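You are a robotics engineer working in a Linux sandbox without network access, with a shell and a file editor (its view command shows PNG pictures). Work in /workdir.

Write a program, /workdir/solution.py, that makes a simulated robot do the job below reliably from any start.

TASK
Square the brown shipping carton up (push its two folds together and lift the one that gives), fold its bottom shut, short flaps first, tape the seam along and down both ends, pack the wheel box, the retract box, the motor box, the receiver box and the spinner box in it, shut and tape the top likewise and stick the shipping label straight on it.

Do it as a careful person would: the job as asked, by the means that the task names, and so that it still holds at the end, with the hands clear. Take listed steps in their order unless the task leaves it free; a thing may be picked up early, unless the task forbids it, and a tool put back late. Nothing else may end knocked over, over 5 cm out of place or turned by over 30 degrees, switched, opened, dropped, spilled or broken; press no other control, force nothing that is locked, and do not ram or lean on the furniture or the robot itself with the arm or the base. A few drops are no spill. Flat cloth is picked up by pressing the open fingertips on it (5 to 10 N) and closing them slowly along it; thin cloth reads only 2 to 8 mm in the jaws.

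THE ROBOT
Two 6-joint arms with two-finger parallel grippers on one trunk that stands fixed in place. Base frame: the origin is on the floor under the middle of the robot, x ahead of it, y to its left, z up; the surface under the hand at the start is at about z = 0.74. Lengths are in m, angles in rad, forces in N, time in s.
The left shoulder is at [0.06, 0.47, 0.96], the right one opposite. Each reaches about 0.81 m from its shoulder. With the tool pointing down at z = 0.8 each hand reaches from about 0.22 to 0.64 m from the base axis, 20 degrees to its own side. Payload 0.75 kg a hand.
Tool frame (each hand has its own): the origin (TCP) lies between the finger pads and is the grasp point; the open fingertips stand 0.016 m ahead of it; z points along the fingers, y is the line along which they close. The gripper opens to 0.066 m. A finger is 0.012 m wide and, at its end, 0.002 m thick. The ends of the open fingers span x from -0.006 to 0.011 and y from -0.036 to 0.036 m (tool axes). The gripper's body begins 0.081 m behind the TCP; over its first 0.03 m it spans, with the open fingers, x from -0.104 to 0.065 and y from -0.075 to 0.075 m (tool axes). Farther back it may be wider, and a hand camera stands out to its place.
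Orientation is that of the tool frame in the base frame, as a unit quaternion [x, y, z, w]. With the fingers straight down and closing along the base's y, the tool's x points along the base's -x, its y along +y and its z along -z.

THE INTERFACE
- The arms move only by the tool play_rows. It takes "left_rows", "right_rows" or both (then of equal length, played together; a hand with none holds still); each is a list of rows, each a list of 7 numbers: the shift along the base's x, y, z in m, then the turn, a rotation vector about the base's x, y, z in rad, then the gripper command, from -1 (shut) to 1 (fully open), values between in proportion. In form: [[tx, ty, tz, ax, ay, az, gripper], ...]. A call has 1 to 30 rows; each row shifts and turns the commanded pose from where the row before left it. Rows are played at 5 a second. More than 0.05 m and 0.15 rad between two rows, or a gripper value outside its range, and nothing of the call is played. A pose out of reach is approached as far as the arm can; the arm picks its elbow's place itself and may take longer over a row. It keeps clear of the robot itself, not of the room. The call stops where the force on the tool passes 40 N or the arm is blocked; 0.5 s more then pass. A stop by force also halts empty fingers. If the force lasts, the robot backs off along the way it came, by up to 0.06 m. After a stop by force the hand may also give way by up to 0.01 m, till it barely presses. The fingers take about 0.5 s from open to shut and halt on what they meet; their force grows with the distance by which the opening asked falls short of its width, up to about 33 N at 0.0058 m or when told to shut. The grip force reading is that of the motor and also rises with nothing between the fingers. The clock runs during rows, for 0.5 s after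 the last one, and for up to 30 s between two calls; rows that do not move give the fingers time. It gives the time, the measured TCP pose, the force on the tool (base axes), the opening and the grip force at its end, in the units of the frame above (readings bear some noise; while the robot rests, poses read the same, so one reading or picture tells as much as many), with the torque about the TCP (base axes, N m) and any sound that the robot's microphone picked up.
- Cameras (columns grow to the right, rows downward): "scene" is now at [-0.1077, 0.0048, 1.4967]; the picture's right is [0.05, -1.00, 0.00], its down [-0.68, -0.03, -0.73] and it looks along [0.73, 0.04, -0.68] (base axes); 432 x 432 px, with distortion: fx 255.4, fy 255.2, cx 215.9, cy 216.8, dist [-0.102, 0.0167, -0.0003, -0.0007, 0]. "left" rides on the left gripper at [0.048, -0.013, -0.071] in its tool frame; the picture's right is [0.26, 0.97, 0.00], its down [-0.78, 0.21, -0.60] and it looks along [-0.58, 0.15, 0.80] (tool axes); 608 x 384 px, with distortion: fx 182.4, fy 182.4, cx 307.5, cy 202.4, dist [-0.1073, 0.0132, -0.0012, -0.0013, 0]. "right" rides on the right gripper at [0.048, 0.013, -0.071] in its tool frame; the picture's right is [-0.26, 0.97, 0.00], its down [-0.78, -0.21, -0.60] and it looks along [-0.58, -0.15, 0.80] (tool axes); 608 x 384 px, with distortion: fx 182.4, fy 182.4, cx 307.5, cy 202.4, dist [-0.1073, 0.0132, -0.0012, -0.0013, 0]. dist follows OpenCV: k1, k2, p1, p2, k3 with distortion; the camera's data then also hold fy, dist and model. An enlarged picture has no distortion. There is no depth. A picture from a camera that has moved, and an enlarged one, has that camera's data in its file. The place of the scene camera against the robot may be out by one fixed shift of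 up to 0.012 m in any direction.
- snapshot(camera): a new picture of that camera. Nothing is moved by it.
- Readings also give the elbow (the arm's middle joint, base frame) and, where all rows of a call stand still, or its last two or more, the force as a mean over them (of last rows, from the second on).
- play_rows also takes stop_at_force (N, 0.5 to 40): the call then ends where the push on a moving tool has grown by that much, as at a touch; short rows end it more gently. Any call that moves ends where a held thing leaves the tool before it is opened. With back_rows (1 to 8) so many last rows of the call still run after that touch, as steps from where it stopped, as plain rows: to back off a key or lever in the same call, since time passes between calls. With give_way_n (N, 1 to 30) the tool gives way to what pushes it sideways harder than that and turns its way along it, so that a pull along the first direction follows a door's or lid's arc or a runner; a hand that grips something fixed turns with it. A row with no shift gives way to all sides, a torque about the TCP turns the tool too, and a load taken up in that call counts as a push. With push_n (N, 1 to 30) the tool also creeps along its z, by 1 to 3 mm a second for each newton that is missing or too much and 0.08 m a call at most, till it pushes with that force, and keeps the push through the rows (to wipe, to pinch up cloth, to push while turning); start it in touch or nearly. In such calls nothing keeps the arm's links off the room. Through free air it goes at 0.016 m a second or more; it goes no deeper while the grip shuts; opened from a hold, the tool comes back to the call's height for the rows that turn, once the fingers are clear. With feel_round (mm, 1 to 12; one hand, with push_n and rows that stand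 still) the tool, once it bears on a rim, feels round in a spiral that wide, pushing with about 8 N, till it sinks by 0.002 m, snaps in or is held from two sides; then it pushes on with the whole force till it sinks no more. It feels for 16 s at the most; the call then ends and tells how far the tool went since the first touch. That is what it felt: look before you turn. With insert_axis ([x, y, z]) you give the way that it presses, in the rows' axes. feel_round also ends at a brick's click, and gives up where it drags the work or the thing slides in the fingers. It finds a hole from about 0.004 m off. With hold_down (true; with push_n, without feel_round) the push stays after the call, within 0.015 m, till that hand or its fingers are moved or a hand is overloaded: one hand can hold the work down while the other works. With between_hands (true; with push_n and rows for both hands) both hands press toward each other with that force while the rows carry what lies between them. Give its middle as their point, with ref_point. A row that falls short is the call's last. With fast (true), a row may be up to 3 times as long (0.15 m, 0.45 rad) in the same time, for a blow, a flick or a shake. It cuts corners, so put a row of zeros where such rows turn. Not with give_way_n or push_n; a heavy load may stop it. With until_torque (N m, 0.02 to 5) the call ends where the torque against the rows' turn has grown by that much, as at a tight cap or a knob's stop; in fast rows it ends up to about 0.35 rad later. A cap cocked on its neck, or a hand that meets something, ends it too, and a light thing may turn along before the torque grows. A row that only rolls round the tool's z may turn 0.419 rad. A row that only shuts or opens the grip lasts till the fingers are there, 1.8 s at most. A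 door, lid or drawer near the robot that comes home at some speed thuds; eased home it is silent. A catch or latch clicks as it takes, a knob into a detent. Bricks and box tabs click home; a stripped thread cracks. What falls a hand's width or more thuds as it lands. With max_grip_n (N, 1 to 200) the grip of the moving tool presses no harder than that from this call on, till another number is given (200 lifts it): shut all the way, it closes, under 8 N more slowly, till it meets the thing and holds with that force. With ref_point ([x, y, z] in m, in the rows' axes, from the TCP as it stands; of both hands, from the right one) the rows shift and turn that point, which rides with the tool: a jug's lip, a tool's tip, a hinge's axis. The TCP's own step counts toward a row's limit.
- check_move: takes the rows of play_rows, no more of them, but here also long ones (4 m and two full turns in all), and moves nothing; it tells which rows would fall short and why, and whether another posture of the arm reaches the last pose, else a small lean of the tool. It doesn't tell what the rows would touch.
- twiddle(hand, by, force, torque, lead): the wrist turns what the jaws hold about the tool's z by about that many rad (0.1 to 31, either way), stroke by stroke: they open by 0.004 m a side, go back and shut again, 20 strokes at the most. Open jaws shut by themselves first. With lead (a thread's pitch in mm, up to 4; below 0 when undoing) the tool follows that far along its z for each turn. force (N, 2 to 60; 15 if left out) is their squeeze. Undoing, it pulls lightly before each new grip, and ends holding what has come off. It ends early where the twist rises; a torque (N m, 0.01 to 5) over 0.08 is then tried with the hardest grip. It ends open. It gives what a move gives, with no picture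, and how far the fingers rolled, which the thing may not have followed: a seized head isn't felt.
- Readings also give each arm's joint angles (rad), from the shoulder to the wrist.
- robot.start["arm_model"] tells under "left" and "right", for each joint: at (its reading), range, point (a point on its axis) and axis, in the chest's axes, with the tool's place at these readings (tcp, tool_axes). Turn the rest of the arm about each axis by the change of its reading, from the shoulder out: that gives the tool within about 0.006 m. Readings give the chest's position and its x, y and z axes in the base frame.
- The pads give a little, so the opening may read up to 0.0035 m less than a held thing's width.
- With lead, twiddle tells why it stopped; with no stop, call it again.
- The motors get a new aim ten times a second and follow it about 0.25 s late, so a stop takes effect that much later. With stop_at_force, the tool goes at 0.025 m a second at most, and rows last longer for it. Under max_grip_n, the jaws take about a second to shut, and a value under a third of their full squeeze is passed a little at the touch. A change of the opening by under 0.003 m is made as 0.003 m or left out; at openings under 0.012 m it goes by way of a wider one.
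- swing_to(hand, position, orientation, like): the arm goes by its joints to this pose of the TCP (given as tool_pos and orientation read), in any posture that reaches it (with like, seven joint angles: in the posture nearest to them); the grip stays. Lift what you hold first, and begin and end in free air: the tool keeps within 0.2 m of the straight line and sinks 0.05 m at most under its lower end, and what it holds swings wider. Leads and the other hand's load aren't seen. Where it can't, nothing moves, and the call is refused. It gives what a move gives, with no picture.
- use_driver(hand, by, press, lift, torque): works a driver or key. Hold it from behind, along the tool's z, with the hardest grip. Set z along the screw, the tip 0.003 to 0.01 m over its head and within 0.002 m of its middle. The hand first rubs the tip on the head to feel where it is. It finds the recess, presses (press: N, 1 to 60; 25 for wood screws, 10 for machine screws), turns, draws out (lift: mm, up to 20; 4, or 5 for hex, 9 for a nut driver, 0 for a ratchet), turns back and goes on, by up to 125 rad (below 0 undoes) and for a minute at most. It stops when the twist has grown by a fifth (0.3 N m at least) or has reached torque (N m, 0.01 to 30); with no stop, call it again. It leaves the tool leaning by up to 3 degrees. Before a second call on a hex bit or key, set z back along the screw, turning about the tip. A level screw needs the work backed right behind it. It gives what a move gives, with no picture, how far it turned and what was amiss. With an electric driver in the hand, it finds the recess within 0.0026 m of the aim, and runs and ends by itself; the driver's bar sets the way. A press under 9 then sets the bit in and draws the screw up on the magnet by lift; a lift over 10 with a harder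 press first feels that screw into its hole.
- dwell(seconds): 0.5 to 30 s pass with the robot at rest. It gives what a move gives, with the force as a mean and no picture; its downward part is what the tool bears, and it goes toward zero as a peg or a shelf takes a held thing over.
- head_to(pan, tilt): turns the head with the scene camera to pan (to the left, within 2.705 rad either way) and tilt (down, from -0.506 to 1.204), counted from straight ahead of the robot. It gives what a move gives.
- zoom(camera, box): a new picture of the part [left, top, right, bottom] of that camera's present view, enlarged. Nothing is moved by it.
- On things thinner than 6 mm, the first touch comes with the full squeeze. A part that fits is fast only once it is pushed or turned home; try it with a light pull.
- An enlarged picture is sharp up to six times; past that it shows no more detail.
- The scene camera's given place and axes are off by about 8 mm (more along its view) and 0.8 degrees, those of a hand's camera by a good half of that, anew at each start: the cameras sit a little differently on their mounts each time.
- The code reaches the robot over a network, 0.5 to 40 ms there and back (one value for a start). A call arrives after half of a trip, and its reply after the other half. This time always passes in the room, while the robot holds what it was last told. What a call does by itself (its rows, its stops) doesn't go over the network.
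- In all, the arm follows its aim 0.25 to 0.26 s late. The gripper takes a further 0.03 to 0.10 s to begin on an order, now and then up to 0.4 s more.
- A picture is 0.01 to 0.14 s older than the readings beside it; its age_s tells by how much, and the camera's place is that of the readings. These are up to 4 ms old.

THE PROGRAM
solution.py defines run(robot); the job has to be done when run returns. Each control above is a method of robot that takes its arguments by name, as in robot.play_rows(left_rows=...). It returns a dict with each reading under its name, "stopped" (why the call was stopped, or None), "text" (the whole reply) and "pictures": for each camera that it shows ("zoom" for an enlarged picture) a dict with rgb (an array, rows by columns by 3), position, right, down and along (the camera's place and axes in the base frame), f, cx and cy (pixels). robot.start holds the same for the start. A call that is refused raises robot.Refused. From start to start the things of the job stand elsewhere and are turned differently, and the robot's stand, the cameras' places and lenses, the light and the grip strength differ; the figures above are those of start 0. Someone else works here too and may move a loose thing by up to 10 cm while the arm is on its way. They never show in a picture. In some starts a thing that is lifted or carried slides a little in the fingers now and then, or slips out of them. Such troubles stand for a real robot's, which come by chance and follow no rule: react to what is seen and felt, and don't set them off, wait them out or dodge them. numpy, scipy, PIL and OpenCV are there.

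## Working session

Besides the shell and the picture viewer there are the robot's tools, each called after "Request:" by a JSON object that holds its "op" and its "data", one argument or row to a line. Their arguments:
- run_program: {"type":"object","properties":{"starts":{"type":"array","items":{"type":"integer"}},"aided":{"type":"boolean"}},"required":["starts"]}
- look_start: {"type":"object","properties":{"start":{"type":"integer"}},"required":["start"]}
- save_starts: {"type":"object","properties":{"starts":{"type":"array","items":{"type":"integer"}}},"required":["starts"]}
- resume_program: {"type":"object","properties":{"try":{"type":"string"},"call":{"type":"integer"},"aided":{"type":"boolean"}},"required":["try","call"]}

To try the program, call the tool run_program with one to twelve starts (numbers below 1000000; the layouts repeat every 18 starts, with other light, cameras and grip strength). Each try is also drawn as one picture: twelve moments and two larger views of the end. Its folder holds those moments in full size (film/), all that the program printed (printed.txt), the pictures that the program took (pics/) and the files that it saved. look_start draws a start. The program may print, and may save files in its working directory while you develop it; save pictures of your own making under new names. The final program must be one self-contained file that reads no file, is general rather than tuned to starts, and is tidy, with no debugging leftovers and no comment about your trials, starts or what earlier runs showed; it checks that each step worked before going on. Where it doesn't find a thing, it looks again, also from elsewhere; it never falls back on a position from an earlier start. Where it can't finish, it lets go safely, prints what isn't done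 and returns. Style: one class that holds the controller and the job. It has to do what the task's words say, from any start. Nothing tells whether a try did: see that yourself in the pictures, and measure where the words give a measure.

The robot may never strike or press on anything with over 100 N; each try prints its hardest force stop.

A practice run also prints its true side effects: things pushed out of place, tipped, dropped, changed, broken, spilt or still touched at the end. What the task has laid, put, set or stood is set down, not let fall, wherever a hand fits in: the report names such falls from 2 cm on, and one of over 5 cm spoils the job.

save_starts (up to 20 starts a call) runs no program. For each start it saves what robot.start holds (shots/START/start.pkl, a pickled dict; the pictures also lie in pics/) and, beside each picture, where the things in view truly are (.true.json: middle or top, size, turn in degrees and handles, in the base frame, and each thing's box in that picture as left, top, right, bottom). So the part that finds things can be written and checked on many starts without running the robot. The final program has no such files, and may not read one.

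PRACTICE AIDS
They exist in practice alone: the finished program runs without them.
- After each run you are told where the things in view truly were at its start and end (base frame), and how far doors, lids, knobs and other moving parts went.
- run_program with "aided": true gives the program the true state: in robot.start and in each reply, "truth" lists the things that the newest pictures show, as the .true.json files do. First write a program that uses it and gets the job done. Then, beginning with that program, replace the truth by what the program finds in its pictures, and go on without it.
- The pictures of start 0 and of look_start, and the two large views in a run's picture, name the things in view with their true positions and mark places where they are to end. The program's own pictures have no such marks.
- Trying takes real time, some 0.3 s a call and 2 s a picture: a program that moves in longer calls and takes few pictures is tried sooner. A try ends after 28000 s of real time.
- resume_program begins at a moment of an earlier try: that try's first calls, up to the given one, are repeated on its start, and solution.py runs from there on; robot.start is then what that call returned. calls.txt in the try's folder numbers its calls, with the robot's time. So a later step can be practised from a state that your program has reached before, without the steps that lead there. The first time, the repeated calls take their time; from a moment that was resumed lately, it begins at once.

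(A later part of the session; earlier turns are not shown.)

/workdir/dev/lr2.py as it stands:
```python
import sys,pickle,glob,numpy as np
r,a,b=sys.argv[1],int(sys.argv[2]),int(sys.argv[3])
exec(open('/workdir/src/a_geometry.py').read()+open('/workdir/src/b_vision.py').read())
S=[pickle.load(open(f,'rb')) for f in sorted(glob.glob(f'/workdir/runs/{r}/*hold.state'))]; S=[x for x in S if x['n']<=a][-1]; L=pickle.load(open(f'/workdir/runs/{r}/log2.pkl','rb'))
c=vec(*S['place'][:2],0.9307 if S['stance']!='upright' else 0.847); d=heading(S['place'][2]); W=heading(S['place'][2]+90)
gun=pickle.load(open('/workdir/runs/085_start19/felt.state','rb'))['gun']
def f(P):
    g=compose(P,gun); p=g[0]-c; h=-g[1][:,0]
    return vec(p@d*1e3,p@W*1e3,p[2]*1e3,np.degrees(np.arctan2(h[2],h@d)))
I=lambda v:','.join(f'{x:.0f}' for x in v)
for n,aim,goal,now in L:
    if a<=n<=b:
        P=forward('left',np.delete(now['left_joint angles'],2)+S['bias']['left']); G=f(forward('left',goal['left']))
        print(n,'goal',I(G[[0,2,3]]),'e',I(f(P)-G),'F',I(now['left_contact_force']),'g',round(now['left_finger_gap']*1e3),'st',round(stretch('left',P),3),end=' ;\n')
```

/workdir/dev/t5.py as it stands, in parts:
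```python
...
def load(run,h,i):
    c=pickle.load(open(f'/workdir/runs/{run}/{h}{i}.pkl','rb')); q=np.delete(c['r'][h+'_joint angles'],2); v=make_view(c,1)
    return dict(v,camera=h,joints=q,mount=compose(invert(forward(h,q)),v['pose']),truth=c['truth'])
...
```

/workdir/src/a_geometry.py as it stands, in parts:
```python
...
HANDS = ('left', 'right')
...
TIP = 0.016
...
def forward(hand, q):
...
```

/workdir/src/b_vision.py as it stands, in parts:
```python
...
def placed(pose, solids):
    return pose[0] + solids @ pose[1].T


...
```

View /workdir/runs/091_start37/film.png

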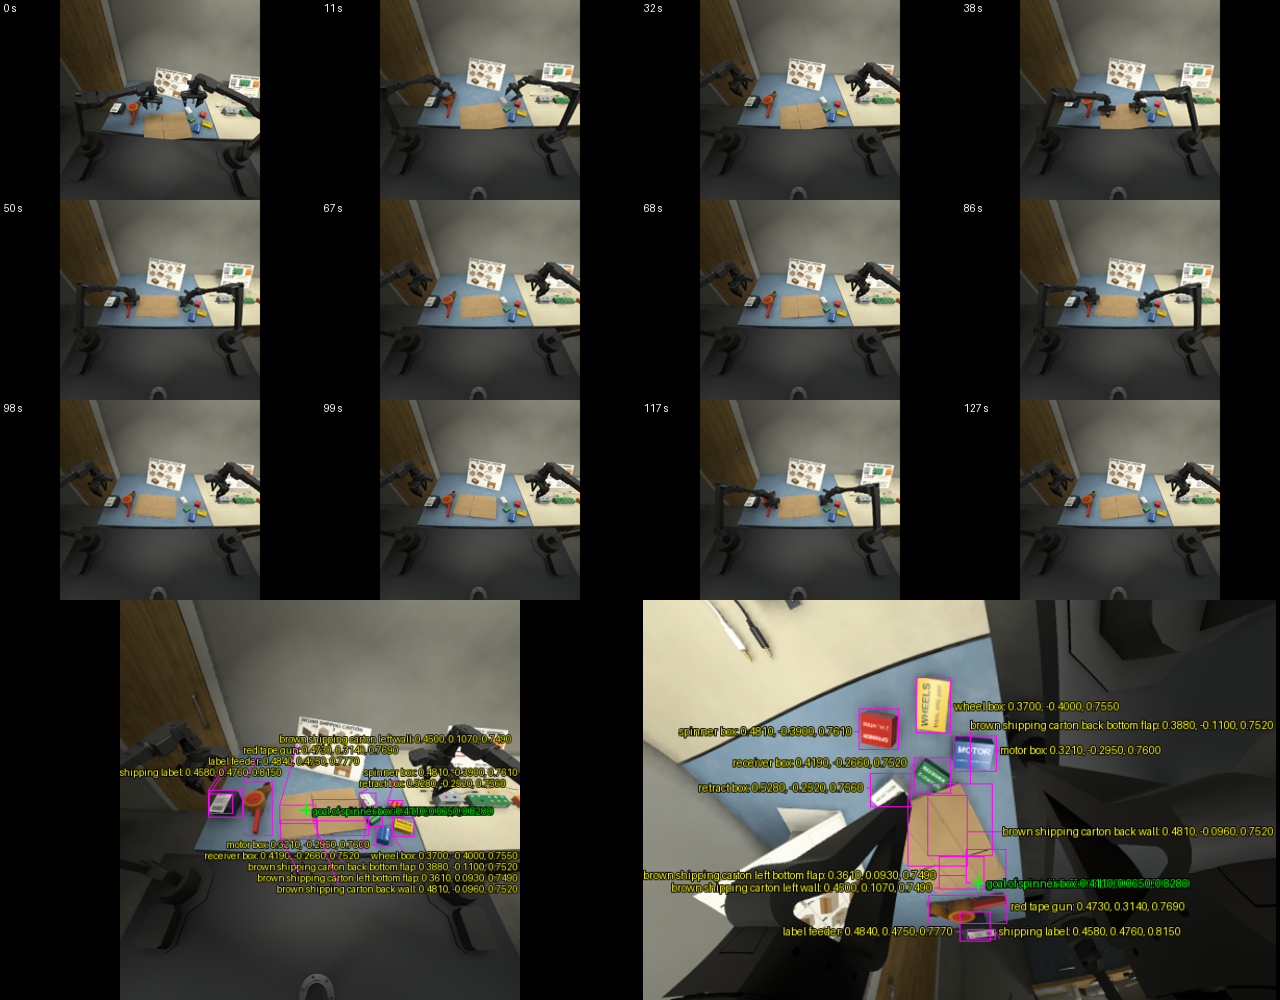

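```bash
cd /workdir; cat dev/lg.py; python3 dev/lg.py 091_start37 47 63; python3 dev/lg.py 091_start43 47 63;  python3 dev/lg.py 091_start36 47 63; sed -n 1,60p src/a_geometry.py
```

```text
exec(open('/workdir/src/a_geometry.py').read())
import pickle,sys,glob
run,a,b=sys.argv[1],int(sys.argv[2]),int(sys.argv[3])
st=sorted(glob.glob(f'/workdir/runs/{sys.argv[4] if len(sys.argv)>4 else run}/*.state'))
if st: bias=pickle.load(open(st[0],'rb'))['bias']
else:
    l=[l for l in open(f'/workdir/runs/{run}/printed.txt') if l.startswith('calib')][-1].split('|')
    bias={h:np.array(eval(l[i+1]))/1e3 for i,h in enumerate(HANDS)}
I=lambda v,k=1:','.join(f'{x*k:.0f}' for x in v)
for n,aim,goal,r in pickle.load(open(f'/workdir/runs/{run}/log2.pkl','rb')):
    if a<=n<=b:
        o=str(n)
        for h in HANDS:
            p,R=forward(h,np.delete(r[h+'_joint angles'],2)+bias[h]); g,G=forward(h,goal[h]); tip=p+R[:,2]*TIP
            o+=f" | {h[0]} {I(tip,1e3)} e {I(tip-g-G[:,2]*TIP,1e3)} r {I(np.degrees(rotvec_of(R@G.T)))} F {I(r[h+'_contact_force'])} g{r[h+'_finger_gap']*1e3:.0f}"
        print(o)
47 | l 455,230,811 e -4,1,-2 r -0,1,0 F 8,-4,-3 g0 | r 444,-202,816 e -3,1,-2 r -0,1,-0 F 7,3,-3 g0
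49 | l 455,231,757 e -5,2,-1 r -0,0,0 F 2,-0,3 g0 | r 443,-201,760 e -6,2,-4 r 0,1,-0 F 1,-0,3 g0
50 | l 455,231,754 e -4,2,-4 r -0,1,0 F -6,3,1 g0 | r 444,-205,758 e -5,-2,-5 r -0,1,-0 F -1,-0,-4 g0
51 | l 460,231,758 e 0,2,-0 r 0,0,0 F 1,-1,-6 g0 | r 449,-203,763 e 0,0,-0 r 0,0,-0 F -0,-0,-5 g0
52 | l 457,233,740 e -3,4,3 r 0,1,0 F -9,5,20 g0 | r 448,-204,742 e -1,-1,-1 r 0,-0,-0 F 1,1,3 g0
53 | l 455,225,741 e -4,2,-2 r -0,0,0 F 1,-1,2 g0 | r 444,-199,748 e -5,-3,-2 r 0,0,-0 F -2,-2,4 g0
54 | l 455,224,740 e -4,1,-3 r -0,1,0 F -7,3,3 g0 | r 448,-198,749 e -1,-1,-1 r -0,0,-0 F -7,-3,2 g0
55 | l 461,224,743 e 2,1,1 r 0,-0,-0 F -4,2,-1 g0 | r 449,-196,751 e 0,0,0 r -0,0,-0 F -4,-1,-1 g0
56 | l 462,222,744 e 2,-1,2 r -0,-0,0 F 1,1,0 g0 | r 449,-196,751 e 0,1,1 r 0,-0,-0 F -4,-2,0 g0
57 | l 460,219,744 e 0,-2,1 r 0,-0,-0 F 3,4,-1 g0 | r 448,-193,751 e -1,2,1 r 0,-0,0 F -1,-4,-1 g0
58 | l 459,218,744 e -0,-3,1 r -0,-0,-1 F -2,9,-0 g0 | r 448,-194,751 e -1,1,0 r -0,-0,0 F -4,-10,0 g0
59 | l 444,192,745 e -16,-29,3 r -1,-0,-3 F -4,1,-1 g0 | r 437,-163,777 e -12,30,6 r 1,-0,3 F 2,1,-4 g0
60 | l 439,186,745 e -20,-36,3 r -1,-0,-4 F -1,1,-1 g0 | r 431,-150,796 e -18,38,8 r 1,-0,3 F -0,0,-6 g0
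61 | l 457,214,745 e -2,-7,2 r -0,-0,-1 F 1,-1,1 g0 | r 447,-186,753 e -2,8,2 r 0,-0,1 F 2,1,3 g0
62 | l 463,230,745 e 3,-1,2 r -0,-0,0 F -5,3,0 g0 | r 448,-203,751 e -1,2,0 r 0,0,0 F 7,4,-5 g0
63 | l 456,231,932 e -3,0,-2 r -0,1,0 F -1,-1,-4 g0 | r 443,-212,933 e -6,-7,-2 r 0,1,-1 F 1,-0,-4 g0
47 | l 450,221,812 e -2,1,-1 r -0,0,0 F 8,-4,-3 g0 | r 461,-211,816 e -2,1,-2 r -0,1,-1 F 9,4,-3 g0
49 | l 448,220,757 e -4,-1,-1 r -0,0,-0 F 1,-0,3 g0 | r 459,-210,764 e -5,1,0 r 0,-0,-0 F 1,1,4 g0
50 | l 447,221,754 e -5,1,-4 r 0,1,-0 F -6,3,2 g0 | r 460,-215,758 e -4,-3,-6 r -0,1,-0 F -7,-3,2 g0
51 | l 452,221,756 e -0,1,-2 r 0,0,-0 F 0,-1,-5 g0 | r 465,-213,761 e 1,-2,-3 r -0,0,-0 F -1,-2,-4 g0
52 | l 449,222,740 e -3,2,3 r -0,0,-0 F -10,6,22 g0 | r 464,-208,743 e 0,4,0 r 0,-0,1 F -3,0,13 g0
53 | l 450,215,741 e -2,1,-2 r -0,0,0 F 2,-1,2 g0 | r 460,-208,748 e -4,-2,-3 r -0,0,-0 F -7,-2,4 g0
54 | l 448,216,740 e -4,2,-2 r -0,1,0 F -4,1,1 g0 | r 465,-205,751 e 1,0,-0 r -0,0,-0 F -7,-2,2 g0
55 | l 454,214,743 e 2,0,1 r 0,-0,0 F -3,1,1 g0 | r 466,-205,752 e 2,0,0 r -0,-0,0 F -5,-2,2 g0
56 | l 452,214,742 e 0,0,-1 r 0,-0,0 F 4,-2,-0 g0 | r 466,-204,752 e 2,2,1 r 0,-0,0 F 6,2,-4 g0
57 | l 450,210,743 e -2,-2,-0 r 0,-0,-0 F -3,6,1 g0 | r 463,-200,751 e -0,3,-0 r -0,-0,0 F 2,-3,-1 g0
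58 | l 451,210,744 e -1,-2,1 r 0,-0,-0 F -5,10,-1 g0 | r 462,-201,751 e -2,3,-0 r -0,0,1 F -0,-8,-1 g0
59 | l 437,185,744 e -15,-27,2 r -0,-0,-3 F 0,-1,-2 g0 | r 449,-170,775 e -15,32,3 r 1,0,4 F 0,-0,-6 g0
60 | l 432,180,744 e -20,-32,2 r -0,-0,-4 F -2,2,-1 g0 | r 443,-157,797 e -21,41,7 r 1,-0,4 F 2,1,-3 g0
61 | l 450,206,744 e -3,-6,1 r -0,-0,-1 F 2,-1,-2 g0 | r 462,-194,753 e -2,9,2 r 0,-0,1 F 2,1,4 g0
62 | l 453,224,744 e 1,2,1 r 0,0,0 F -6,3,3 g0 | r 465,-211,751 e 1,3,-0 r 0,-0,0 F 8,4,-5 g0
63 | l 450,224,932 e -2,1,-2 r -0,1,-0 F 2,-1,-5 g0 | r 462,-213,931 e -2,0,-5 r -0,1,-1 F 0,-0,-6 g0
47 | l 434,148,806 e -6,2,-8 r 0,1,0 F 1,-1,-4 g0 | r 436,-117,806 e -4,-4,-8 r -1,1,0 F 0,0,-4 g0
49 | l 430,237,812 e -4,2,-1 r -0,0,0 F 7,-4,-3 g0 | r 417,-197,815 e -2,-0,-3 r -0,0,-0 F 8,4,-4 g0
51 | l 429,237,758 e -5,2,0 r -0,0,0 F 1,0,3 g0 | r 415,-196,763 e -5,0,-1 r 0,0,-0 F 1,0,3 g0
52 | l 430,236,755 e -4,1,-3 r -0,1,-0 F -6,3,2 g0 | r 416,-199,759 e -4,-3,-4 r -0,1,-0 F -6,-3,2 g0
53 | l 434,236,758 e 0,1,-0 r 0,0,0 F -2,1,-2 g0 | r 421,-197,763 e 1,-1,-0 r -0,0,-0 F -2,0,-4 g0
54 | l 431,237,740 e -3,2,3 r 0,1,0 F -8,6,24 g0 | r 418,-199,740 e -2,-2,-2 r -0,0,-0 F -5,-5,16 g0
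55 | l 429,231,742 e -5,2,-1 r -0,1,-0 F 1,-0,2 g0 | r 416,-193,746 e -4,-2,-2 r -0,0,-0 F -5,-3,3 g0
56 | l 428,230,741 e -6,1,-2 r -0,1,0 F -8,3,5 g0 | r 420,-191,747 e -0,-0,-1 r -0,-0,-0 F -6,-4,4 g0
57 | l 433,230,742 e -1,1,-0 r 0,0,0 F -3,1,0 g0 | r 419,-189,749 e -1,1,0 r 0,1,-0 F -3,-2,0 g0
58 | l 434,229,743 e 0,0,0 r -0,-0,-1 F -2,1,-1 g0 | r 420,-189,749 e 0,2,0 r 0,-0,1 F 2,1,1 g0
59 | l 433,224,744 e -1,-3,1 r 0,-0,-0 F -4,4,3 g0 | r 419,-185,750 e -1,4,1 r 0,-0,1 F -4,-6,1 g0
60 | l 433,224,744 e -1,-3,1 r -0,-0,-0 F -3,9,3 g0 | r 420,-185,750 e -0,4,1 r 0,-0,0 F 2,-6,-1 g0
61 | l 433,224,744 e -1,-3,1 r -0,-0,-1 F -3,11,3 g0 | r 419,-184,768 e -1,3,-1 r -0,0,1 F -1,-10,-5 g0
62 | l 433,224,744 e -1,-3,1 r -0,-0,-1 F 3,12,0 g0 | r 420,-180,787 e 0,3,0 r 0,-0,1 F -2,-14,-5 g0
63 | l 433,225,743 e -1,-2,0 r 0,-0,-0 F 5,14,-0 g0 | r 423,-169,817 e 2,5,5 r 0,-1,1 F -1,-15,-0 g0
import re

import cv2
import numpy as np
from scipy.ndimage import map_coordinates
from scipy.optimize import least_squares
from scipy.spatial.transform import Rotation

HANDS = ('left', 'right')
CAMERAS = ('scene',) + HANDS
SIDE = {'left': 1, 'right': -1}
X, Y, Z = np.eye(3)
TABLE = 0.74

# Arm: joint limits, stiffness (N m/rad) and the lag that friction causes (rad).
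LOW = np.array([-3.054, -1.815, 0.035, -3.054, -1.833, -3.054])
HIGH = np.array([3.054, 1.222, 3.107, 3.054, 2.199, 3.054])
STIFFNESS = np.array([50.0, 250.0, 240.0, 70.0, 40.0, 10.0])
FRICTION = np.array([0.002, 0.012, 0.006, 0.004, 0.005, 0.004])
MAX_TRIM = np.array([0.16, 0.07, 0.05, 0.08, 0.12, 0.25])
TIP = 0.016


def vec(*values):
    return np.array(values, float)


def unit(v):
    return v / np.linalg.norm(v)


def sin(degrees):
    return np.sin(np.radians(degrees))


def cos(degrees):
    return np.cos(np.radians(degrees))


def heading(degrees):
    return vec(cos(degrees), sin(degrees), 0)


def bearing(v):
    return np.degrees(np.arctan2(v[1], v[0]))


def wrap(degrees, period=360):
    return (degrees + period / 2) % period - period / 2


def spin(rotvec):
    return cv2.Rodrigues(np.asarray(rotvec, float))[0]


def turn(axis, degrees):
    return spin(axis * np.radians(degrees))


def rotvec_of(R):
```

```bash
cd /workdir; cat > dev/pops.py <<'E'
exec(open('/workdir/src/a_geometry.py').read())
import pickle,sys,glob
I=lambda v,k=1:','.join(f'{x*k:.0f}' for x in v)
for d in sorted(sum((glob.glob(f'/workdir/runs/{r}_start*') for r in sys.argv[1:]),[])):
    st=sorted(glob.glob(d+'/*.state'))
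    if not st: continue
    bias=pickle.load(open(st[0],'rb'))['bias']; L=[]
    for n,aim,goal,r in pickle.load(open(d+'/log2.pkl','rb')):
        if n>150: break
        t={h:placed(forward(h,np.delete(r[h+'_joint angles'],2)+bias[h]),Z*TIP) for h in HANDS}; g={h:placed(forward(h,goal[h]),Z*TIP) for h in HANDS}
        L.append((n,t,g,r))
    for i in range(3,len(L)-1):
        n,t,g,r=L[i]; gp=L[i-1][2]; tp=L[i-1][1]
        if 0.015<g['right'][2]-gp['right'][2]<0.025 and gp['right'][2]<0.76 and abs(g['left'][2]-gp['left'][2])<0.001 and g['left'][2]<0.752:
            j=max(k for k in range(i) if L[k][2]['left'][2]<0.739 and L[k][2]['left'][2]<L[k+1][2]['left'][2]-0.0025); tb=L[j][1]
            sp=lambda t:np.linalg.norm(t['left']-t['right'])*1e3
            print(d[-11:],n,f"x {tp['left'][0]*1e3:.0f} {tp['right'][0]*1e3:.0f} table {tb['left'][2]*1e3:.1f} {tb['right'][2]*1e3:.1f} F {L[j][3]['right_contact_force'][2]:.0f} over {(tp['left']-tb['left'])[2]*1e3:.1f} {(tp['right']-tb['right'])[2]*1e3:.1f} span {sp(tp):.1f} ->",' '.join(f'{sp(L[k][1]):.0f}' for k in range(i,i+3)), 'dy',I([(t[h]-tp[h])[1] for h in HANDS],1e3))
E
python3 dev/pops.py 089 091; sed -n 60,164p src/a_geometry.py | grep -n -A8 'def tip_at\|def leaning'; grep -n 'LONG, \|^LONG\|BOARD =' src/*.py | head -3
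```

```text
13:def leaning(lean, x=None, y=None):
14-    """Tool axes with the fingers down, the wrist leaning the way of `lean` by its length in degrees."""
15-    angle = np.linalg.norm(lean)
16-    return frame(-Z * cos(angle) - lean * sin(angle) / max(angle, 1e-9), x, y)
17-
18-
19:def tip_at(point, R, x=0.0, y=0.0):
20-    """The pose that puts this place of the fingertips on the point."""
21-    return point - R @ vec(x, y, TIP), R
22-
23-
24-def shoulder(hand):
25-    return vec(0.06, 0.47 * SIDE[hand], 0.96)
26-
27-
src/b_vision.py:2:LONG, WIDE, TALL, FLAP, BOARD = 0.12, 0.085, 0.0467, 0.085, 0.004Traceback (most recent call last):
  File "/workdir/dev/pops.py", line 10, in <module>
    t={h:placed(forward(h,np.delete(r[h+'_joint angles'],2)+bias[h]),Z*TIP) for h in HANDS}; g={h:placed(forward(h,goal[h]),Z*TIP) for h in HANDS}
         ^^^^^^
NameError: name 'placed' is not defined
```

```bash
cd /workdir; sed -i "1a exec(open('/workdir/src/b_vision.py').read())" dev/pops.py; python3 dev/pops.py 089 091 | cut -c1-120
```

```text
089_start24 56 x 423 427 table 739.5 740.2 F 10 over 3.4 9.3 span 411.7 -> 410 408 402 dy -1,1
089_start25 60 x 406 443 table 738.8 742.0 F 9 over 4.1 9.4 span 410.6 -> 410 408 402 dy -0,1
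089_start26 56 x 426 426 table 741.0 740.4 F 10 over 3.3 8.9 span 413.2 -> 413 410 405 dy 0,1
089_start27 57 x 415 421 table 737.8 740.6 F 15 over 1.8 7.7 span 410.3 -> 409 407 400 dy 0,2
089_start28 60 x 434 407 table 737.8 739.2 F 8 over 3.7 9.3 span 411.3 -> 411 408 402 dy -0,1
089_start29 60 x 435 397 table 740.2 741.1 F 18 over 3.0 7.6 span 409.9 -> 410 407 401 dy -0,0
089_start30 60 x 427 425 table 740.1 742.1 F 16 over 1.9 7.3 span 412.8 -> 411 410 403 dy 0,3
089_start31 90 x 428 414 table 738.5 740.6 F 8 over 3.8 8.7 span 409.9 -> 408 406 400 dy -0,2
089_start33 47 x 421 414 table 738.7 739.7 F 12 over 3.8 7.6 span 412.0 -> 411 408 402 dy 0,3
089_start34 79 x 451 391 table 738.8 740.3 F 14 over 2.3 6.7 span 412.0 -> 412 412 403 dy 0,1
089_start35 58 x 422 409 table 739.8 740.2 F 9 over 1.2 7.8 span 409.9 -> 410 406 400 dy -0,1
091_start36 61 x 433 420 table 739.8 740.1 F 16 over 4.2 9.8 span 409.5 -> 409 406 401 dy -0,1
091_start37 59 x 459 448 table 739.5 741.9 F 3 over 4.4 8.9 span 411.8 -> 356 340 401 dy -26,31
091_start38 59 x 393 382 table 740.1 740.5 F 13 over 3.0 9.1 span 410.8 -> 410 407 401 dy -1,2
091_start39 61 x 388 387 table 739.0 741.6 F 6 over 2.6 9.1 span 409.5 -> 408 406 400 dy -1,1
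091_start40 61 x 455 450 table 739.1 739.7 F 13 over 3.1 9.6 span 413.3 -> 412 410 404 dy -0,2
091_start41 50 x 413 411 table 739.1 741.5 F 12 over 3.9 8.4 span 411.1 -> 411 408 401 dy -0,1
091_start42 59 x 396 393 table 738.2 739.7 F 15 over 2.8 8.8 span 409.6 -> 408 406 401 dy 0,2
091_start43 59 x 451 462 table 739.9 742.9 F 13 over 3.8 8.3 span 410.7 -> 356 341 401 dy -25,31
091_start44 59 x 418 432 table 739.7 738.8 F 10 over 3.0 9.4 span 411.9 -> 412 409 403 dy -1,-0
091_start45 61 x 454 456 table 739.3 739.2 F 6 over 3.9 7.7 span 410.4 -> 411 407 400 dy 1,1
091_start46 84 x 402 382 table 738.1 740.3 F 16 over 3.5 7.2 span 410.5 -> 411 412 403 dy 0,0
091_start47 61 x 431 407 table 740.2 739.9 F 17 over 4.6 7.7 span 411.7 -> 411 408 401 dy -1,1
```

```bash
cd /workdir; python3 dev/lg.py 091_start37 88 95 | sed 's/ r -*[0-9],-*[0-9],-*[0-9]//g'; echo; python3 dev/lg.py 091_start37 122 129| sed 's/ r -*[0-9],-*[0-9],-*[0-9]//g'; echo; python3 dev/lg.py 091_start46 52 62| sed 's/ r -*[0-9],-*[0-9],-*[0-9]//g'; grep -v '^ *$' runs/091_start46/printed.txt | sed -n 4,12p | cut -c1-120;  grep -v '^ *$' runs/089_start34/printed.txt | sed -n 4,12p | cut -c1-120; python3 dev/lg.py 089_start34 50 60| sed 's/ r -*[0-9],-*[0-9],-*[0-9]//g'
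```

```text
88 | l 474,235,747 e 2,-2,10 F -7,3,26 g0 | r 434,-197,739 e -3,-4,-2 F -6,-5,13 g0
89 | l 464,227,747 e -7,-4,-3 F 3,-2,2 g0 | r 433,-190,745 e -5,-2,-1 F -4,-2,3 g0
90 | l 468,233,747 e -3,2,-3 F 1,-2,-3 g0 | r 439,-188,745 e 2,-1,-2 F -7,-2,2 g0
91 | l 471,234,749 e -0,3,-1 F 0,-1,-6 g0 | r 439,-188,745 e 1,-0,-1 F 5,3,-5 g0
92 | l 474,234,750 e 3,3,1 F -4,1,-2 g0 | r 439,-186,745 e 1,1,-1 F 7,4,-6 g0
93 | l 467,221,751 e -4,-8,1 F -2,-1,-1 g0 | r 431,-177,746 e -7,8,-0 F 1,0,-5 g0
94 | l 459,209,751 e -12,-20,1 F -0,1,-1 g0 | r 425,-167,747 e -13,18,1 F -3,-2,-2 g0
95 | l 470,226,751 e -1,-2,1 F 5,-2,-2 g0 | r 435,-179,747 e -3,7,1 F 1,1,-2 g0

122 | l 431,216,740 e -1,1,3 F -11,9,29 g0 | r 470,-212,742 e -2,3,-2 F -3,-1,10 g0
123 | l 430,209,741 e -2,0,-2 F 7,-4,-5 g0 | r 466,-211,747 e -6,-2,-4 F -7,-3,3 g0
124 | l 429,210,741 e -4,1,-2 F -3,1,-1 g0 | r 470,-208,750 e -2,1,-1 F -4,-0,-1 g0
125 | l 432,211,741 e -1,2,-2 F -2,1,-2 g0 | r 472,-208,752 e 0,1,1 F -3,-1,-1 g0
126 | l 434,209,744 e 1,-0,1 F -4,1,-2 g0 | r 473,-208,752 e 1,1,1 F 3,1,0 g0
127 | l 434,205,744 e 1,-2,1 F -2,4,-0 g0 | r 470,-205,751 e -1,2,0 F -3,-3,1 g0
128 | l 424,189,745 e -9,-18,3 F -3,1,-1 g0 | r 456,-180,754 e -15,27,3 F -5,-1,0 g0
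129 | l 432,202,744 e -1,-5,2 F -2,1,2 g0 | r 470,-200,754 e -1,8,3 F 1,-0,0 g0

52 | l 407,234,756 e -6,2,-2 F -4,2,3 g0 | r 374,-199,761 e -2,-0,-2 F -5,-2,6 g0
53 | l 416,232,760 e 2,0,2 F -3,3,-1 g0 | r 375,-200,762 e -1,-1,-2 F 0,1,-5 g0
54 | l 410,234,738 e -3,2,1 F -5,5,19 g0 | r 381,-189,753 e 4,9,10 F -6,1,24 g0
55 | l 408,228,740 e -5,2,-1 F 2,-0,2 g0 | r 375,-197,759 e -2,-4,-2 F -5,-2,3 g0
56 | l 408,228,739 e -5,2,-2 F -6,4,4 g0 | r 377,-192,761 e 0,1,-0 F -4,-3,2 g0
57 | l 414,226,741 e 1,1,1 F -3,2,-0 g0 | r 377,-193,760 e -1,-1,-1 F -0,0,-2 g0
58 | l 414,227,741 e 1,1,-0 F 4,-1,0 g0 | r 377,-192,762 e -0,1,0 F 1,1,-1 g0
59 | l 409,218,741 e -3,-6,0 F -6,4,4 g0 | r 374,-184,763 e -3,7,1 F -5,-3,4 g0
60 | l 403,207,741 e -10,-16,1 F 1,-0,-0 g0 | r 367,-178,762 e -10,13,1 F 0,-1,-3 g0
61 | l 411,219,741 e -2,-5,0 F 3,-1,-0 g0 | r 376,-185,762 e -2,6,1 F 2,2,0 g0
62 | l 414,233,739 e 1,-1,-1 F 0,0,-5 g0 | r 378,-198,762 e 1,2,1 F 6,4,-5 g0
SAVED 01calibrate 33 t 27
   [39] f7 see1 q0.92 418,18,111,2 u 0,0,0,-0: fbf=0 in 345,84,828 yaw 110
   [48] f8 see1 q0.96 412,15,85,2 u 0,0,0,-0: fbf=0 in 374,105,828 yaw 85
SAVED 02slide 48 t 46
   [50] f9 see1 q0.97 412,15,85,2 u 0,0,0,-0: fbf=0 in 374,105,828 yaw 85
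   [67] f10 see3 q0.87 412,1,87,2 u 0,0,0,-0: fbf=0 true 410,2,747 yaw 87
SAVED 03pop 67 t 65
   [73] f12 see1 q0.90 412,1,87,2 u 0,0,0,-0: fbf=0 in 370,90,828 yaw 87
   [99] f13 see3 q0.91 428,-101,87,28 u 0,0,0,-0: in 383,-22,828 yaw 87
SAVED 01calibrate 34 t 27
   [36] f6 see1 q0.99 430,-14,104,2 u 0,0,0,-0: fbf=0 in 361,58,828 yaw 104
   [43] f7 see1 q0.95 439,33,84,2 u 0,0,0,-0: fbf=0 in 398,122,828 yaw 85
SAVED 02slide 43 t 43
   [45] f8 see1 q0.98 439,33,84,2 u 0,0,0,-0: fbf=0 in 398,122,828 yaw 85
   [64] f9 see3 q0.96 440,45,82,2 u 0,0,-0,-0: fbf=0 true 434,46,747 yaw 82
SAVED 03pop 64 t 63
   [66] f10 see1 q0.99 440,45,82,2 u 0,0,-0,-0: fbf=0 true 434,46,747 yaw 82
   [94] f11 see3 q0.96 445,-50,82,24 u 0,0,0,-0: in 405,32,828 yaw 83
50 | l 444,251,758 e 0,2,0 F 9,-4,-5 g0 | r 400,-181,763 e -1,-0,-1 F -2,-1,-2 g0
51 | l 445,246,747 e 2,-3,10 F -13,5,26 g0 | r 399,-183,741 e -2,-2,-2 F -1,-3,8 g0
52 | l 438,245,752 e -5,1,1 F 1,0,14 g0 | r 399,-176,747 e -2,-2,-2 F -5,-4,3 g0
53 | l 437,243,747 e -6,-1,-3 F -7,1,6 g0 | r 401,-174,749 e -0,0,0 F -2,-1,-0 g0
54 | l 442,245,750 e -1,1,-1 F -7,1,-0 g0 | r 401,-174,749 e -0,1,0 F -1,-0,-1 g0
55 | l 445,245,750 e 2,1,-1 F -2,0,0 g0 | r 401,-174,749 e -0,1,0 F -1,-1,-1 g0
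56 | l 437,234,750 e -6,-8,-0 F -4,3,1 g0 | r 397,-165,750 e -5,7,1 F -6,-4,3 g0
57 | l 434,222,752 e -9,-19,2 F -5,3,2 g0 | r 391,-157,750 e -11,15,1 F -4,-2,2 g0
58 | l 445,238,752 e 2,-4,2 F 3,-1,2 g0 | r 399,-166,750 e -3,6,1 F 2,1,-2 g0
59 | l 446,253,748 e 2,2,-2 F -2,0,-6 g0 | r 399,-181,748 e -2,1,-1 F 6,3,-5 g0
60 | l 439,253,931 e -5,2,-3 F 1,-0,-4 g0 | r 401,-184,932 e -0,-2,-3 F 1,1,-4 g0
```

```bash
cd /workdir; sed -n 60,164p src/a_geometry.py | sed -n '27,105p'; for s in 40 42 45 46 47; do echo == $s; grep -v '^ *$' runs/091_start$s/printed.txt | grep -v '^  File\|^    self\|^    raise\|~~~\|heard: rip$' | cut -c1-130 | tail -n 9; done
```

```text
def stretch(hand, pose):
    """The wrist's distance from the shoulder."""
    return np.linalg.norm(placed(pose, -Z * 0.2) - shoulder(hand))


def within_reach(hand, pose):
    """The pose, drawn level towards the shoulder as far as need be."""
    home = (shoulder(hand) - placed(pose, -Z * 0.2)) * vec(1, 1, 0)
    return next(p for p in (shifted(pose, home * t) for t in np.linspace(0, 1, 100)) if stretch(hand, p) < 0.595)


def forward(hand, q):
    s = -SIDE[hand]
    R = spin(Z * s * q[0]) @ spin(Y * q[1])
    p = shoulder(hand) + R @ vec(0.0596, 0, 0.3)
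    R = R @ spin(Y * q[2])
    p = p + R[:, 2] * 0.3
    R = R @ spin(Z * s * q[3]) @ spin(Y * q[4]) @ spin(Z * s * q[5])
    return p + R[:, 2] * 0.2, R


def inverse(hand, pose):
    """Joint angles for a pose, with the wrist bent down; None if out of reach."""
    p, R = pose
    s, upper, kink = -SIDE[hand], np.hypot(0.0596, 0.3), np.arctan2(0.0596, 0.3)
    w = p - R[:, 2] * 0.2 - shoulder(hand)
    d = np.linalg.norm(w)
    if not 0.05 < d < upper + 0.2995:
        return None
    q0 = np.arctan2(w[1], w[0])
    q1 = np.arctan2(np.hypot(w[0], w[1]), w[2]) - np.arccos((upper**2 + d * d - 0.09) / (2 * upper * d)) - kink
    q2 = np.pi - np.arccos((upper**2 + 0.09 - d * d) / (0.6 * upper)) + kink
    M = (spin(Z * q0) @ spin(Y * (q1 + q2))).T @ R
    q = vec(s * q0, q1, q2, s * np.arctan2(M[1, 2], M[0, 2]),
            np.arccos(np.clip(M[2, 2], -1, 1)), s * np.arctan2(M[2, 1], -M[2, 0]))
    return q if np.all(q > LOW + 0.02) and np.all(q < HIGH - 0.02) else None


def offset(a, b):
    """Shift and turn from pose a to pose b."""
    return np.r_[b[0] - a[0], rotvec_of(b[1] @ a[1].T)]


def jacobian(hand, q):
    here = forward(hand, q)
    return np.column_stack([offset(here, forward(hand, q + d)) for d in np.eye(6) * 1e-4]) * 1e4


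def between(a, b, t):
    d = offset(a, b) * t
    return a[0] + d[:3], spin(d[3:]) @ a[1]


def steps(a, b, shift, angle):
    d = offset(a, b)
    return max(1, int(np.ceil(max(np.linalg.norm(d[:3]) / shift, np.linalg.norm(d[3:]) / angle))))


def shifted(pose, shift):
    return pose[0] + shift, pose[1]


def compose(a, b):
    return a[0] + a[1] @ b[0], a[1] @ b[1]


def invert(pose):
    return -pose[1].T @ pose[0], pose[1].T


def nudged(pose, change):
    """The pose shifted and turned in its own axes."""
    return compose(pose, (change[:3], spin(change[3:6])))


def in_step(stages):
    """Turn a list of the hands' poses into a list of poses for each hand."""
    return {h: [stage[h] for stage in stages] for h in stages[0]}
== 40
   f39 wheel scene q0.99 err 7,-2 0 z -1
   f40 wheel right q0.98 err 6,-2 0 z -3
   f41 wheel right q0.96 err 7,-2 0 z -3
  <334 play_rows> right hand OOR: row 1 (row 1: the arm can't take that pose from this posture; short by 0.007 m and 0.017 rad)
  <335 play_rows> right hand OOR: row 1 (row 1: the arm can't take that pose from this posture; short by 0.023 m and 0.0 rad)
   [337] f42 see1 q0.87 331,178,20,88 u -13,-0,-12,5: kbf=90 ktf=-14 fbf=90 ftf=-12 lbf=90 lw=92 rbf=90 true 326,182,792 yaw 20
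hand(0.0, 28, rim + 0.025)})
    q0, q1 = self.goal[h], self.solve(h, pose)
RuntimeError: the right hand cannot reach [0.314 0.172 0.979]
== 42
SAVED 09crease 174 t 206
   [176] f25 see1 q0.96 369,59,40,88 u 48,92,48,90: kbf=47 fbf=46 lbf=90 lw=88 rbf=89 true 367,58,876 yaw 40
   [184] f26 see1 q0.82 368,59,40,90 u 91,91,92,90: kbf=90 fbf=89 lbf=90 lw=91 rbf=90 true 365,58,876 yaw 40
SAVED 10hold 184 t 218
  <223 play_rows> heard: rip, rip
  <224 play_rows> heard: rip, rip
6, in glide
    out[h] += [self.solve(h, between(here[h], there[h], (k + 1) / count)) for k in range(count)]
RuntimeError: the left hand cannot reach [0.602 0.25  1.069]
== 45
   f41 wheel scene q0.82 err 2,3 1 z -0
   f42 wheel right q0.95 err 2,-1 -0 z -3
   f43 wheel right q0.97 err 3,-0 0 z -2
   [356] f44 see1 q0.88 370,61,41,88 u -17,-0,-16,2: ktf=-15 fbf=90 ftf=-17 lw=92 rbf=90 true 368,60,793 yaw 41
[366] stowed wheel 422,107,762 yaw 41.0 tilt 0 | s,w 70,1 age 0 g 66 hand 329,-381,1063 e -1,-1,3 T 0,0,0,0,0,0
SAVED 15stow 366 t 464
t:last]: step()
    place = self.find_box(name)
RuntimeError: the retract box is not found
== 46
SAVED 10crease 197 t 230
   [199] f28 see1 q0.90 366,61,39,88 u 46,90,46,90: kbf=47 fbf=46 lbf=91 lw=88 rbf=89 true 364,62,876 yaw 39
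   [207] f29 see1 q0.68 367,63,41,90 u 91,91,91,90: kbf=90 fbf=90 lbf=91 lw=92 rbf=90 true 363,64,876 yaw 41
SAVED 11hold 207 t 243
  <249 play_rows> heard: rip, rip
  <250 play_rows> heard: rip, rip
  <255 play_rows> heard: rip / stopped in row 4 (left hand): the force on the tool passed its limit at 40 N (the readings are from
^^^^^^^^^^^^^^^^^^^^^^^^^^^^^^^^^^^^^^^^^^^^^
RuntimeError: a move was cut short (stopped in row 4 (left hand): the force on the tool passed its limit at 40 N (the readings are
== 47
   f53 motor right q1.00 err 4,1 -0 z -3
   [421] f54 see1 q0.84 367,62,41,89 u -17,-0,-18,5: kbf=90 ktf=-17 fbf=90 ftf=-18 lw=92 rbf=90 true 363,61,792 yaw 41
[434] stowed motor 355,55,766 yaw 42.0 tilt 3 | s,w -13,3 age 0 g 66 hand 333,-375,1062 e 3,5,2 T 0,0,0,0,0,0
SAVED 18stow 434 t 525
   f56 receiver scene q0.98 err 4,0 -1 z 0
   f57 receiver scene q1.00 err 4,-0 -1 z -0
x
    q0, q1 = self.goal[h], self.solve(h, pose)
RuntimeError: the right hand cannot reach [ 0.69  -0.086  0.852]
```

```bash
cd /workdir; grep -v '^ *$' runs/091_start40/printed.txt | sed -n '/SAVED 10hold/,/f39/p' | grep -v 'heard: rip' | cut -c1-150; python3 dev/lg.py 091_start40 244 249;  python3 dev/lg.py 091_start40 328 335 | sed 's/| l.*| r/r/'; echo; python3 dev/lr2.py 091_start46 251 255; python3 dev/lr2.py 091_start42 220 226; ls runs/091_start45/fit04[4-9]* runs/091_start45/pics | tail -8
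```

```text
SAVED 10hold 184 t 219
  <237 play_rows> heard: snap
  <243 play_rows> stopped in row 8 (left hand): the held thing left the tool; the commanded pose is now the measured one
  <248 play_rows> stopped in row 1 (left hand): the force on the tool passed its limit at 50 N (the readings are from after the stop); the commanded p
   [254] f30 see3 q0.96 383,67,44,92 u 91,99,90,90: kbf=90 fbf=90 lbf=92 lw=92 in 373,68,921 yaw 44
SAVED 11tape 255 t 322
   [258] f31 see1 q0.99 383,66,44,93 u 91,99,91,90: kbf=90 fbf=90 lbf=92 lw=92 rbf=90 true 375,70,876 yaw 44
   [287] f34 see3 q0.94 369,16,125,87 u 1,-2,4,3: lbf=91 lw=92 true 363,20,792 yaw 120
SAVED 12roll 287 t 361
   [289] f35 see1 q0.95 369,16,125,87 u 1,-2,4,2: kbf=90 lbf=91 lw=92 true 363,20,792 yaw 120
   [301] f36 see3 q0.81 379,57,41,88 u 4,0,-1,4: lbf=91 lw=92 in 370,59,748 yaw 41
SAVED 13carry 301 t 379
   [303] f37 see1 q0.96 379,57,41,88 u 3,1,-1,4: kbf=90 fbf=90 lbf=91 lw=92 true 372,61,792 yaw 41
   [312] f38 see3 q0.77 378,56,41,89 u -16,-0,-14,5: ktf=-14 ftf=-17 lbf=90 lw=92 in 370,58,748 yaw 41
SAVED 14flare 312 t 395
   f39 wheel scene q0.99 err 7,-2 0 z -1
244 | l 414,293,772 e 4,3,7 r 0,-1,0 F 2,-1,3 g0 | r 329,-382,1049 e -1,-2,5 r 0,0,-0 F 1,0,1 g66
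245 | l 416,285,764 e 6,-6,11 r 0,-2,-2 F -5,1,22 g0 | r 329,-382,1049 e -1,-2,5 r 0,0,-0 F 1,0,1 g66
246 | l 413,288,757 e 3,-3,4 r 0,-1,-0 F 3,-2,6 g0 | r 329,-382,1049 e -1,-2,5 r 0,0,-0 F 1,1,1 g66
247 | l 402,297,741 e -8,6,-12 r -0,2,2 F 2,-1,8 g0 | r 329,-382,1049 e -1,-2,5 r 0,0,-0 F 1,1,1 g66
248 | l 399,313,741 e -11,22,-12 r -0,2,5 F -2,-1,3 g41 | r 329,-382,1049 e -1,-2,5 r 0,0,-0 F 2,1,0 g66
249 | l 411,305,907 e 1,14,4 r 0,-1,2 F 0,1,-5 g56 | r 329,-382,1049 e -1,-2,5 r 0,-0,-0 F 1,-0,1 g66
328 r 364,-394,778 e -1,-3,-1 r 4,1,-9 F 2,0,-0 g66
329 r 364,-394,778 e -0,-3,-1 r 4,1,-9 F 1,-1,1 g66
330 r 361,-389,746 e -3,1,-1 r -1,0,4 F 0,-0,3 g66
331 r 361,-389,746 e -3,2,-1 r -1,0,4 F -0,0,-1 g66
332 r 361,-389,746 e -3,2,-1 r -1,0,4 F -1,0,-2 g66
333 r 362,-390,746 e -2,0,-1 r -1,0,4 F -3,-1,0 g52
334 r 362,-390,780 e -2,0,-75 r -0,1,1 F 2,2,-2 g52
335 r 364,-390,784 e 29,0,-192 r 0,0,0 F 4,2,-2 g52

251 goal 128,14,40 e 9,2,-20,1 F -14,1,-8 g 22 st 0.574 ;
252 goal 143,4,32 e 1,1,-8,-0 F -16,0,-6 g 22 st 0.586 ;
253 goal 144,-13,13 e -2,-1,-3,-1 F -15,-1,-3 g 22 st 0.6 ;
254 goal 140,-15,9 e -10,2,1,-2 F 1,1,-1 g 22 st 0.598 ;
255 goal 130,-19,20 e 0,3,-33,-11 F -10,-1,-5 g 22 st 0.592 ;
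220 goal -108,17,102 e -2,4,-5,-0 F 1,-10,1 g 22 st 0.575 ;
221 goal -90,12,100 e 4,-1,-2,1 F 1,-13,11 g 22 st 0.567 ;
222 goal -49,11,90 e 3,-2,-0,0 F 4,-10,11 g 22 st 0.544 ;
223 goal 29,12,75 e -5,-1,0,-2 F -6,3,2 g 22 st 0.537 ;
224 goal 97,12,50 e 3,-1,-8,-1 F -12,2,-3 g 22 st 0.567 ;
225 goal 130,19,29 e 8,-1,-22,1 F 1,0,-3 g 22 st 0.605 ;
406_right.json
406_right.png
408_right.json
408_right.png
410_right.json
410_right.png
412_scene.json
412_scene.png
```

```bash
cd /workdir; cat dev/lr2.py; cat dev/g.py; grep -n -i 'gun' src/b_vision.py; ls runs/091_start42/fit02[6-9]* runs/091_start42/fit03* runs/091_start46/fit03*; ls runs/091_start45/fit04* | tail -4; ls runs/091_start45/pics | tail -16 | grep png
```

```text
import sys,pickle,glob,numpy as np
r,a,b=sys.argv[1],int(sys.argv[2]),int(sys.argv[3])
exec(open('/workdir/src/a_geometry.py').read()+open('/workdir/src/b_vision.py').read())
S=[pickle.load(open(f,'rb')) for f in sorted(glob.glob(f'/workdir/runs/{r}/*hold.state'))]; S=[x for x in S if x['n']<=a][-1]; L=pickle.load(open(f'/workdir/runs/{r}/log2.pkl','rb'))
c=vec(*S['place'][:2],0.9307 if S['stance']!='upright' else 0.847); d=heading(S['place'][2]); W=heading(S['place'][2]+90)
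gun=pickle.load(open('/workdir/runs/085_start19/felt.state','rb'))['gun']
def f(P):
    g=compose(P,gun); p=g[0]-c; h=-g[1][:,0]
    return vec(p@d*1e3,p@W*1e3,p[2]*1e3,np.degrees(np.arctan2(h[2],h@d)))
I=lambda v:','.join(f'{x:.0f}' for x in v)
for n,aim,goal,now in L:
    if a<=n<=b:
        P=forward('left',np.delete(now['left_joint angles'],2)+S['bias']['left']); G=f(forward('left',goal['left']))
        print(n,'goal',I(G[[0,2,3]]),'e',I(f(P)-G),'F',I(now['left_contact_force']),'g',round(now['left_finger_gap']*1e3),'st',round(stretch('left',P),3),end=' ;\n')
def truegun(s,snap=True):
    """Gun frame from the truth."""
    if snap: s.look('scene')
    t=s.T.get('red tape gun'); G=compose(s.pose('left'),s.gun)
    if DRY or not t or t['n']<s.n-1: return G
    def res(v):
        R=spin(v)@G[1]; hx=np.hypot(*R[:2,0])
        return np.r_[(R@vec(-0.094,-0.017,0)-vec(*t['handles'][0])+t['centre'])/0.0004,(np.degrees(np.arccos(R[2,2]))-t['tilt'])/0.3,wrap(bearing(R[:,0])-t['yaw'])/0.3*min(1,hx*2)]
    R=spin(least_squares(res,np.zeros(3)).x)@G[1]; return vec(*t['centre'])+R@vec(0.1415,-0.0505,0),R
def gunline(s,tag='',snap=False):
    G=truegun(s,snap); c,d,W=s.axes(); p=G[0]-c; h=-G[1][:,0]; e=G[0]-compose(s.pose('left'),s.gun)[0]
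    print(f"[{s.n}] {tag} | s {p@d*1e3:.0f} w {p@W*1e3:.0f} z {(p[2]-s.top())*1e3:.0f} phi {np.degrees(np.arctan2(h[2],h@d)):.0f} tau {-np.degrees(np.arcsin(G[1][2,2])):.1f} yaw {np.degrees(np.arcsin(G[1][:,2]@d)):.1f} err {I([e@d,e@W,e[2]],1e3)} g {s.gap('left')*1e3:.0f}")
if DRY:
    Dev.find_gun=Dev.fit_gun=lambda s,*c:(vec(0.595,0.28,0.769),np.eye(3)); _g=Dev.gap; Dev.gap=lambda s,h:0.022 if s.jaws[h]<-0.9 else _g(s,h)
def runno(): return 0 if DRY else int(os.getcwd().split('/')[-1][:3])
if DRY: FRICTION=FRICTION*0
def farpeek(s,name):
    c,d,W=s.axes(); s.travel(left=(c+d*0.22+W*0.02+Z*(s.top()+0.03),leaning(W*15,x=d))); s.peek(c+d*0.124+Z*(s.top()-0.03),0.2,name,'left'); s.park('left')
10:GUN_CENTRE, GUN_WEIGHT = vec(-0.12, 0.045, 0), 3.5
11:GUN_PINCH, GUN_LEAN = vec(-0.19, 0.0335, -0.016), 42
15:COLOURS = {'warm': (31, 22, 0.2, 0.7, 0.2), 'carton': (31, 11, 0.3, 0.64, 0.08), 'tape': (34, 9, 0.62, 1.1, 0.12), 'gun': (3, 12, 0.27, 1.1, 0.12),
45:def gun_layers():
46:    """The tape gun's coloured parts: origin in the roller, z along it, the handle towards -x."""
49:    return [(np.array([handle, disc(ROLL + Z * 0.025, 0.038, 0.001)]), ['gun']),
50:            (np.array([handle, disc(ROLL, 0.055, 0.048), ribbon]), ['gun', 'tape'])]
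53:def gun_grasp(lay, lean=GUN_LEAN):
54:    """The hand's pose on the gun that lies thus."""
55:    return compose(lay, tip_at(GUN_PINCH, leaning(-X * lean, x=X)))
runs/091_start42/fit026.jpg
runs/091_start42/fit027.jpg
runs/091_start42/fit028.jpg
runs/091_start42/fit029.jpg
runs/091_start46/fit030.jpg
runs/091_start46/fit031.jpg
runs/091_start46/fit032.jpg
runs/091_start45/fit042.jpg
runs/091_start45/fit043.jpg
runs/091_start45/fit044.jpg
runs/091_start45/fit045.jpg
394_zoom.png
396_right.png
404_scene.png
405_scene.png
406_right.png
408_right.png
410_right.png
412_scene.pngls: cannot access 'runs/091_start42/fit03*': No such file or directory
```

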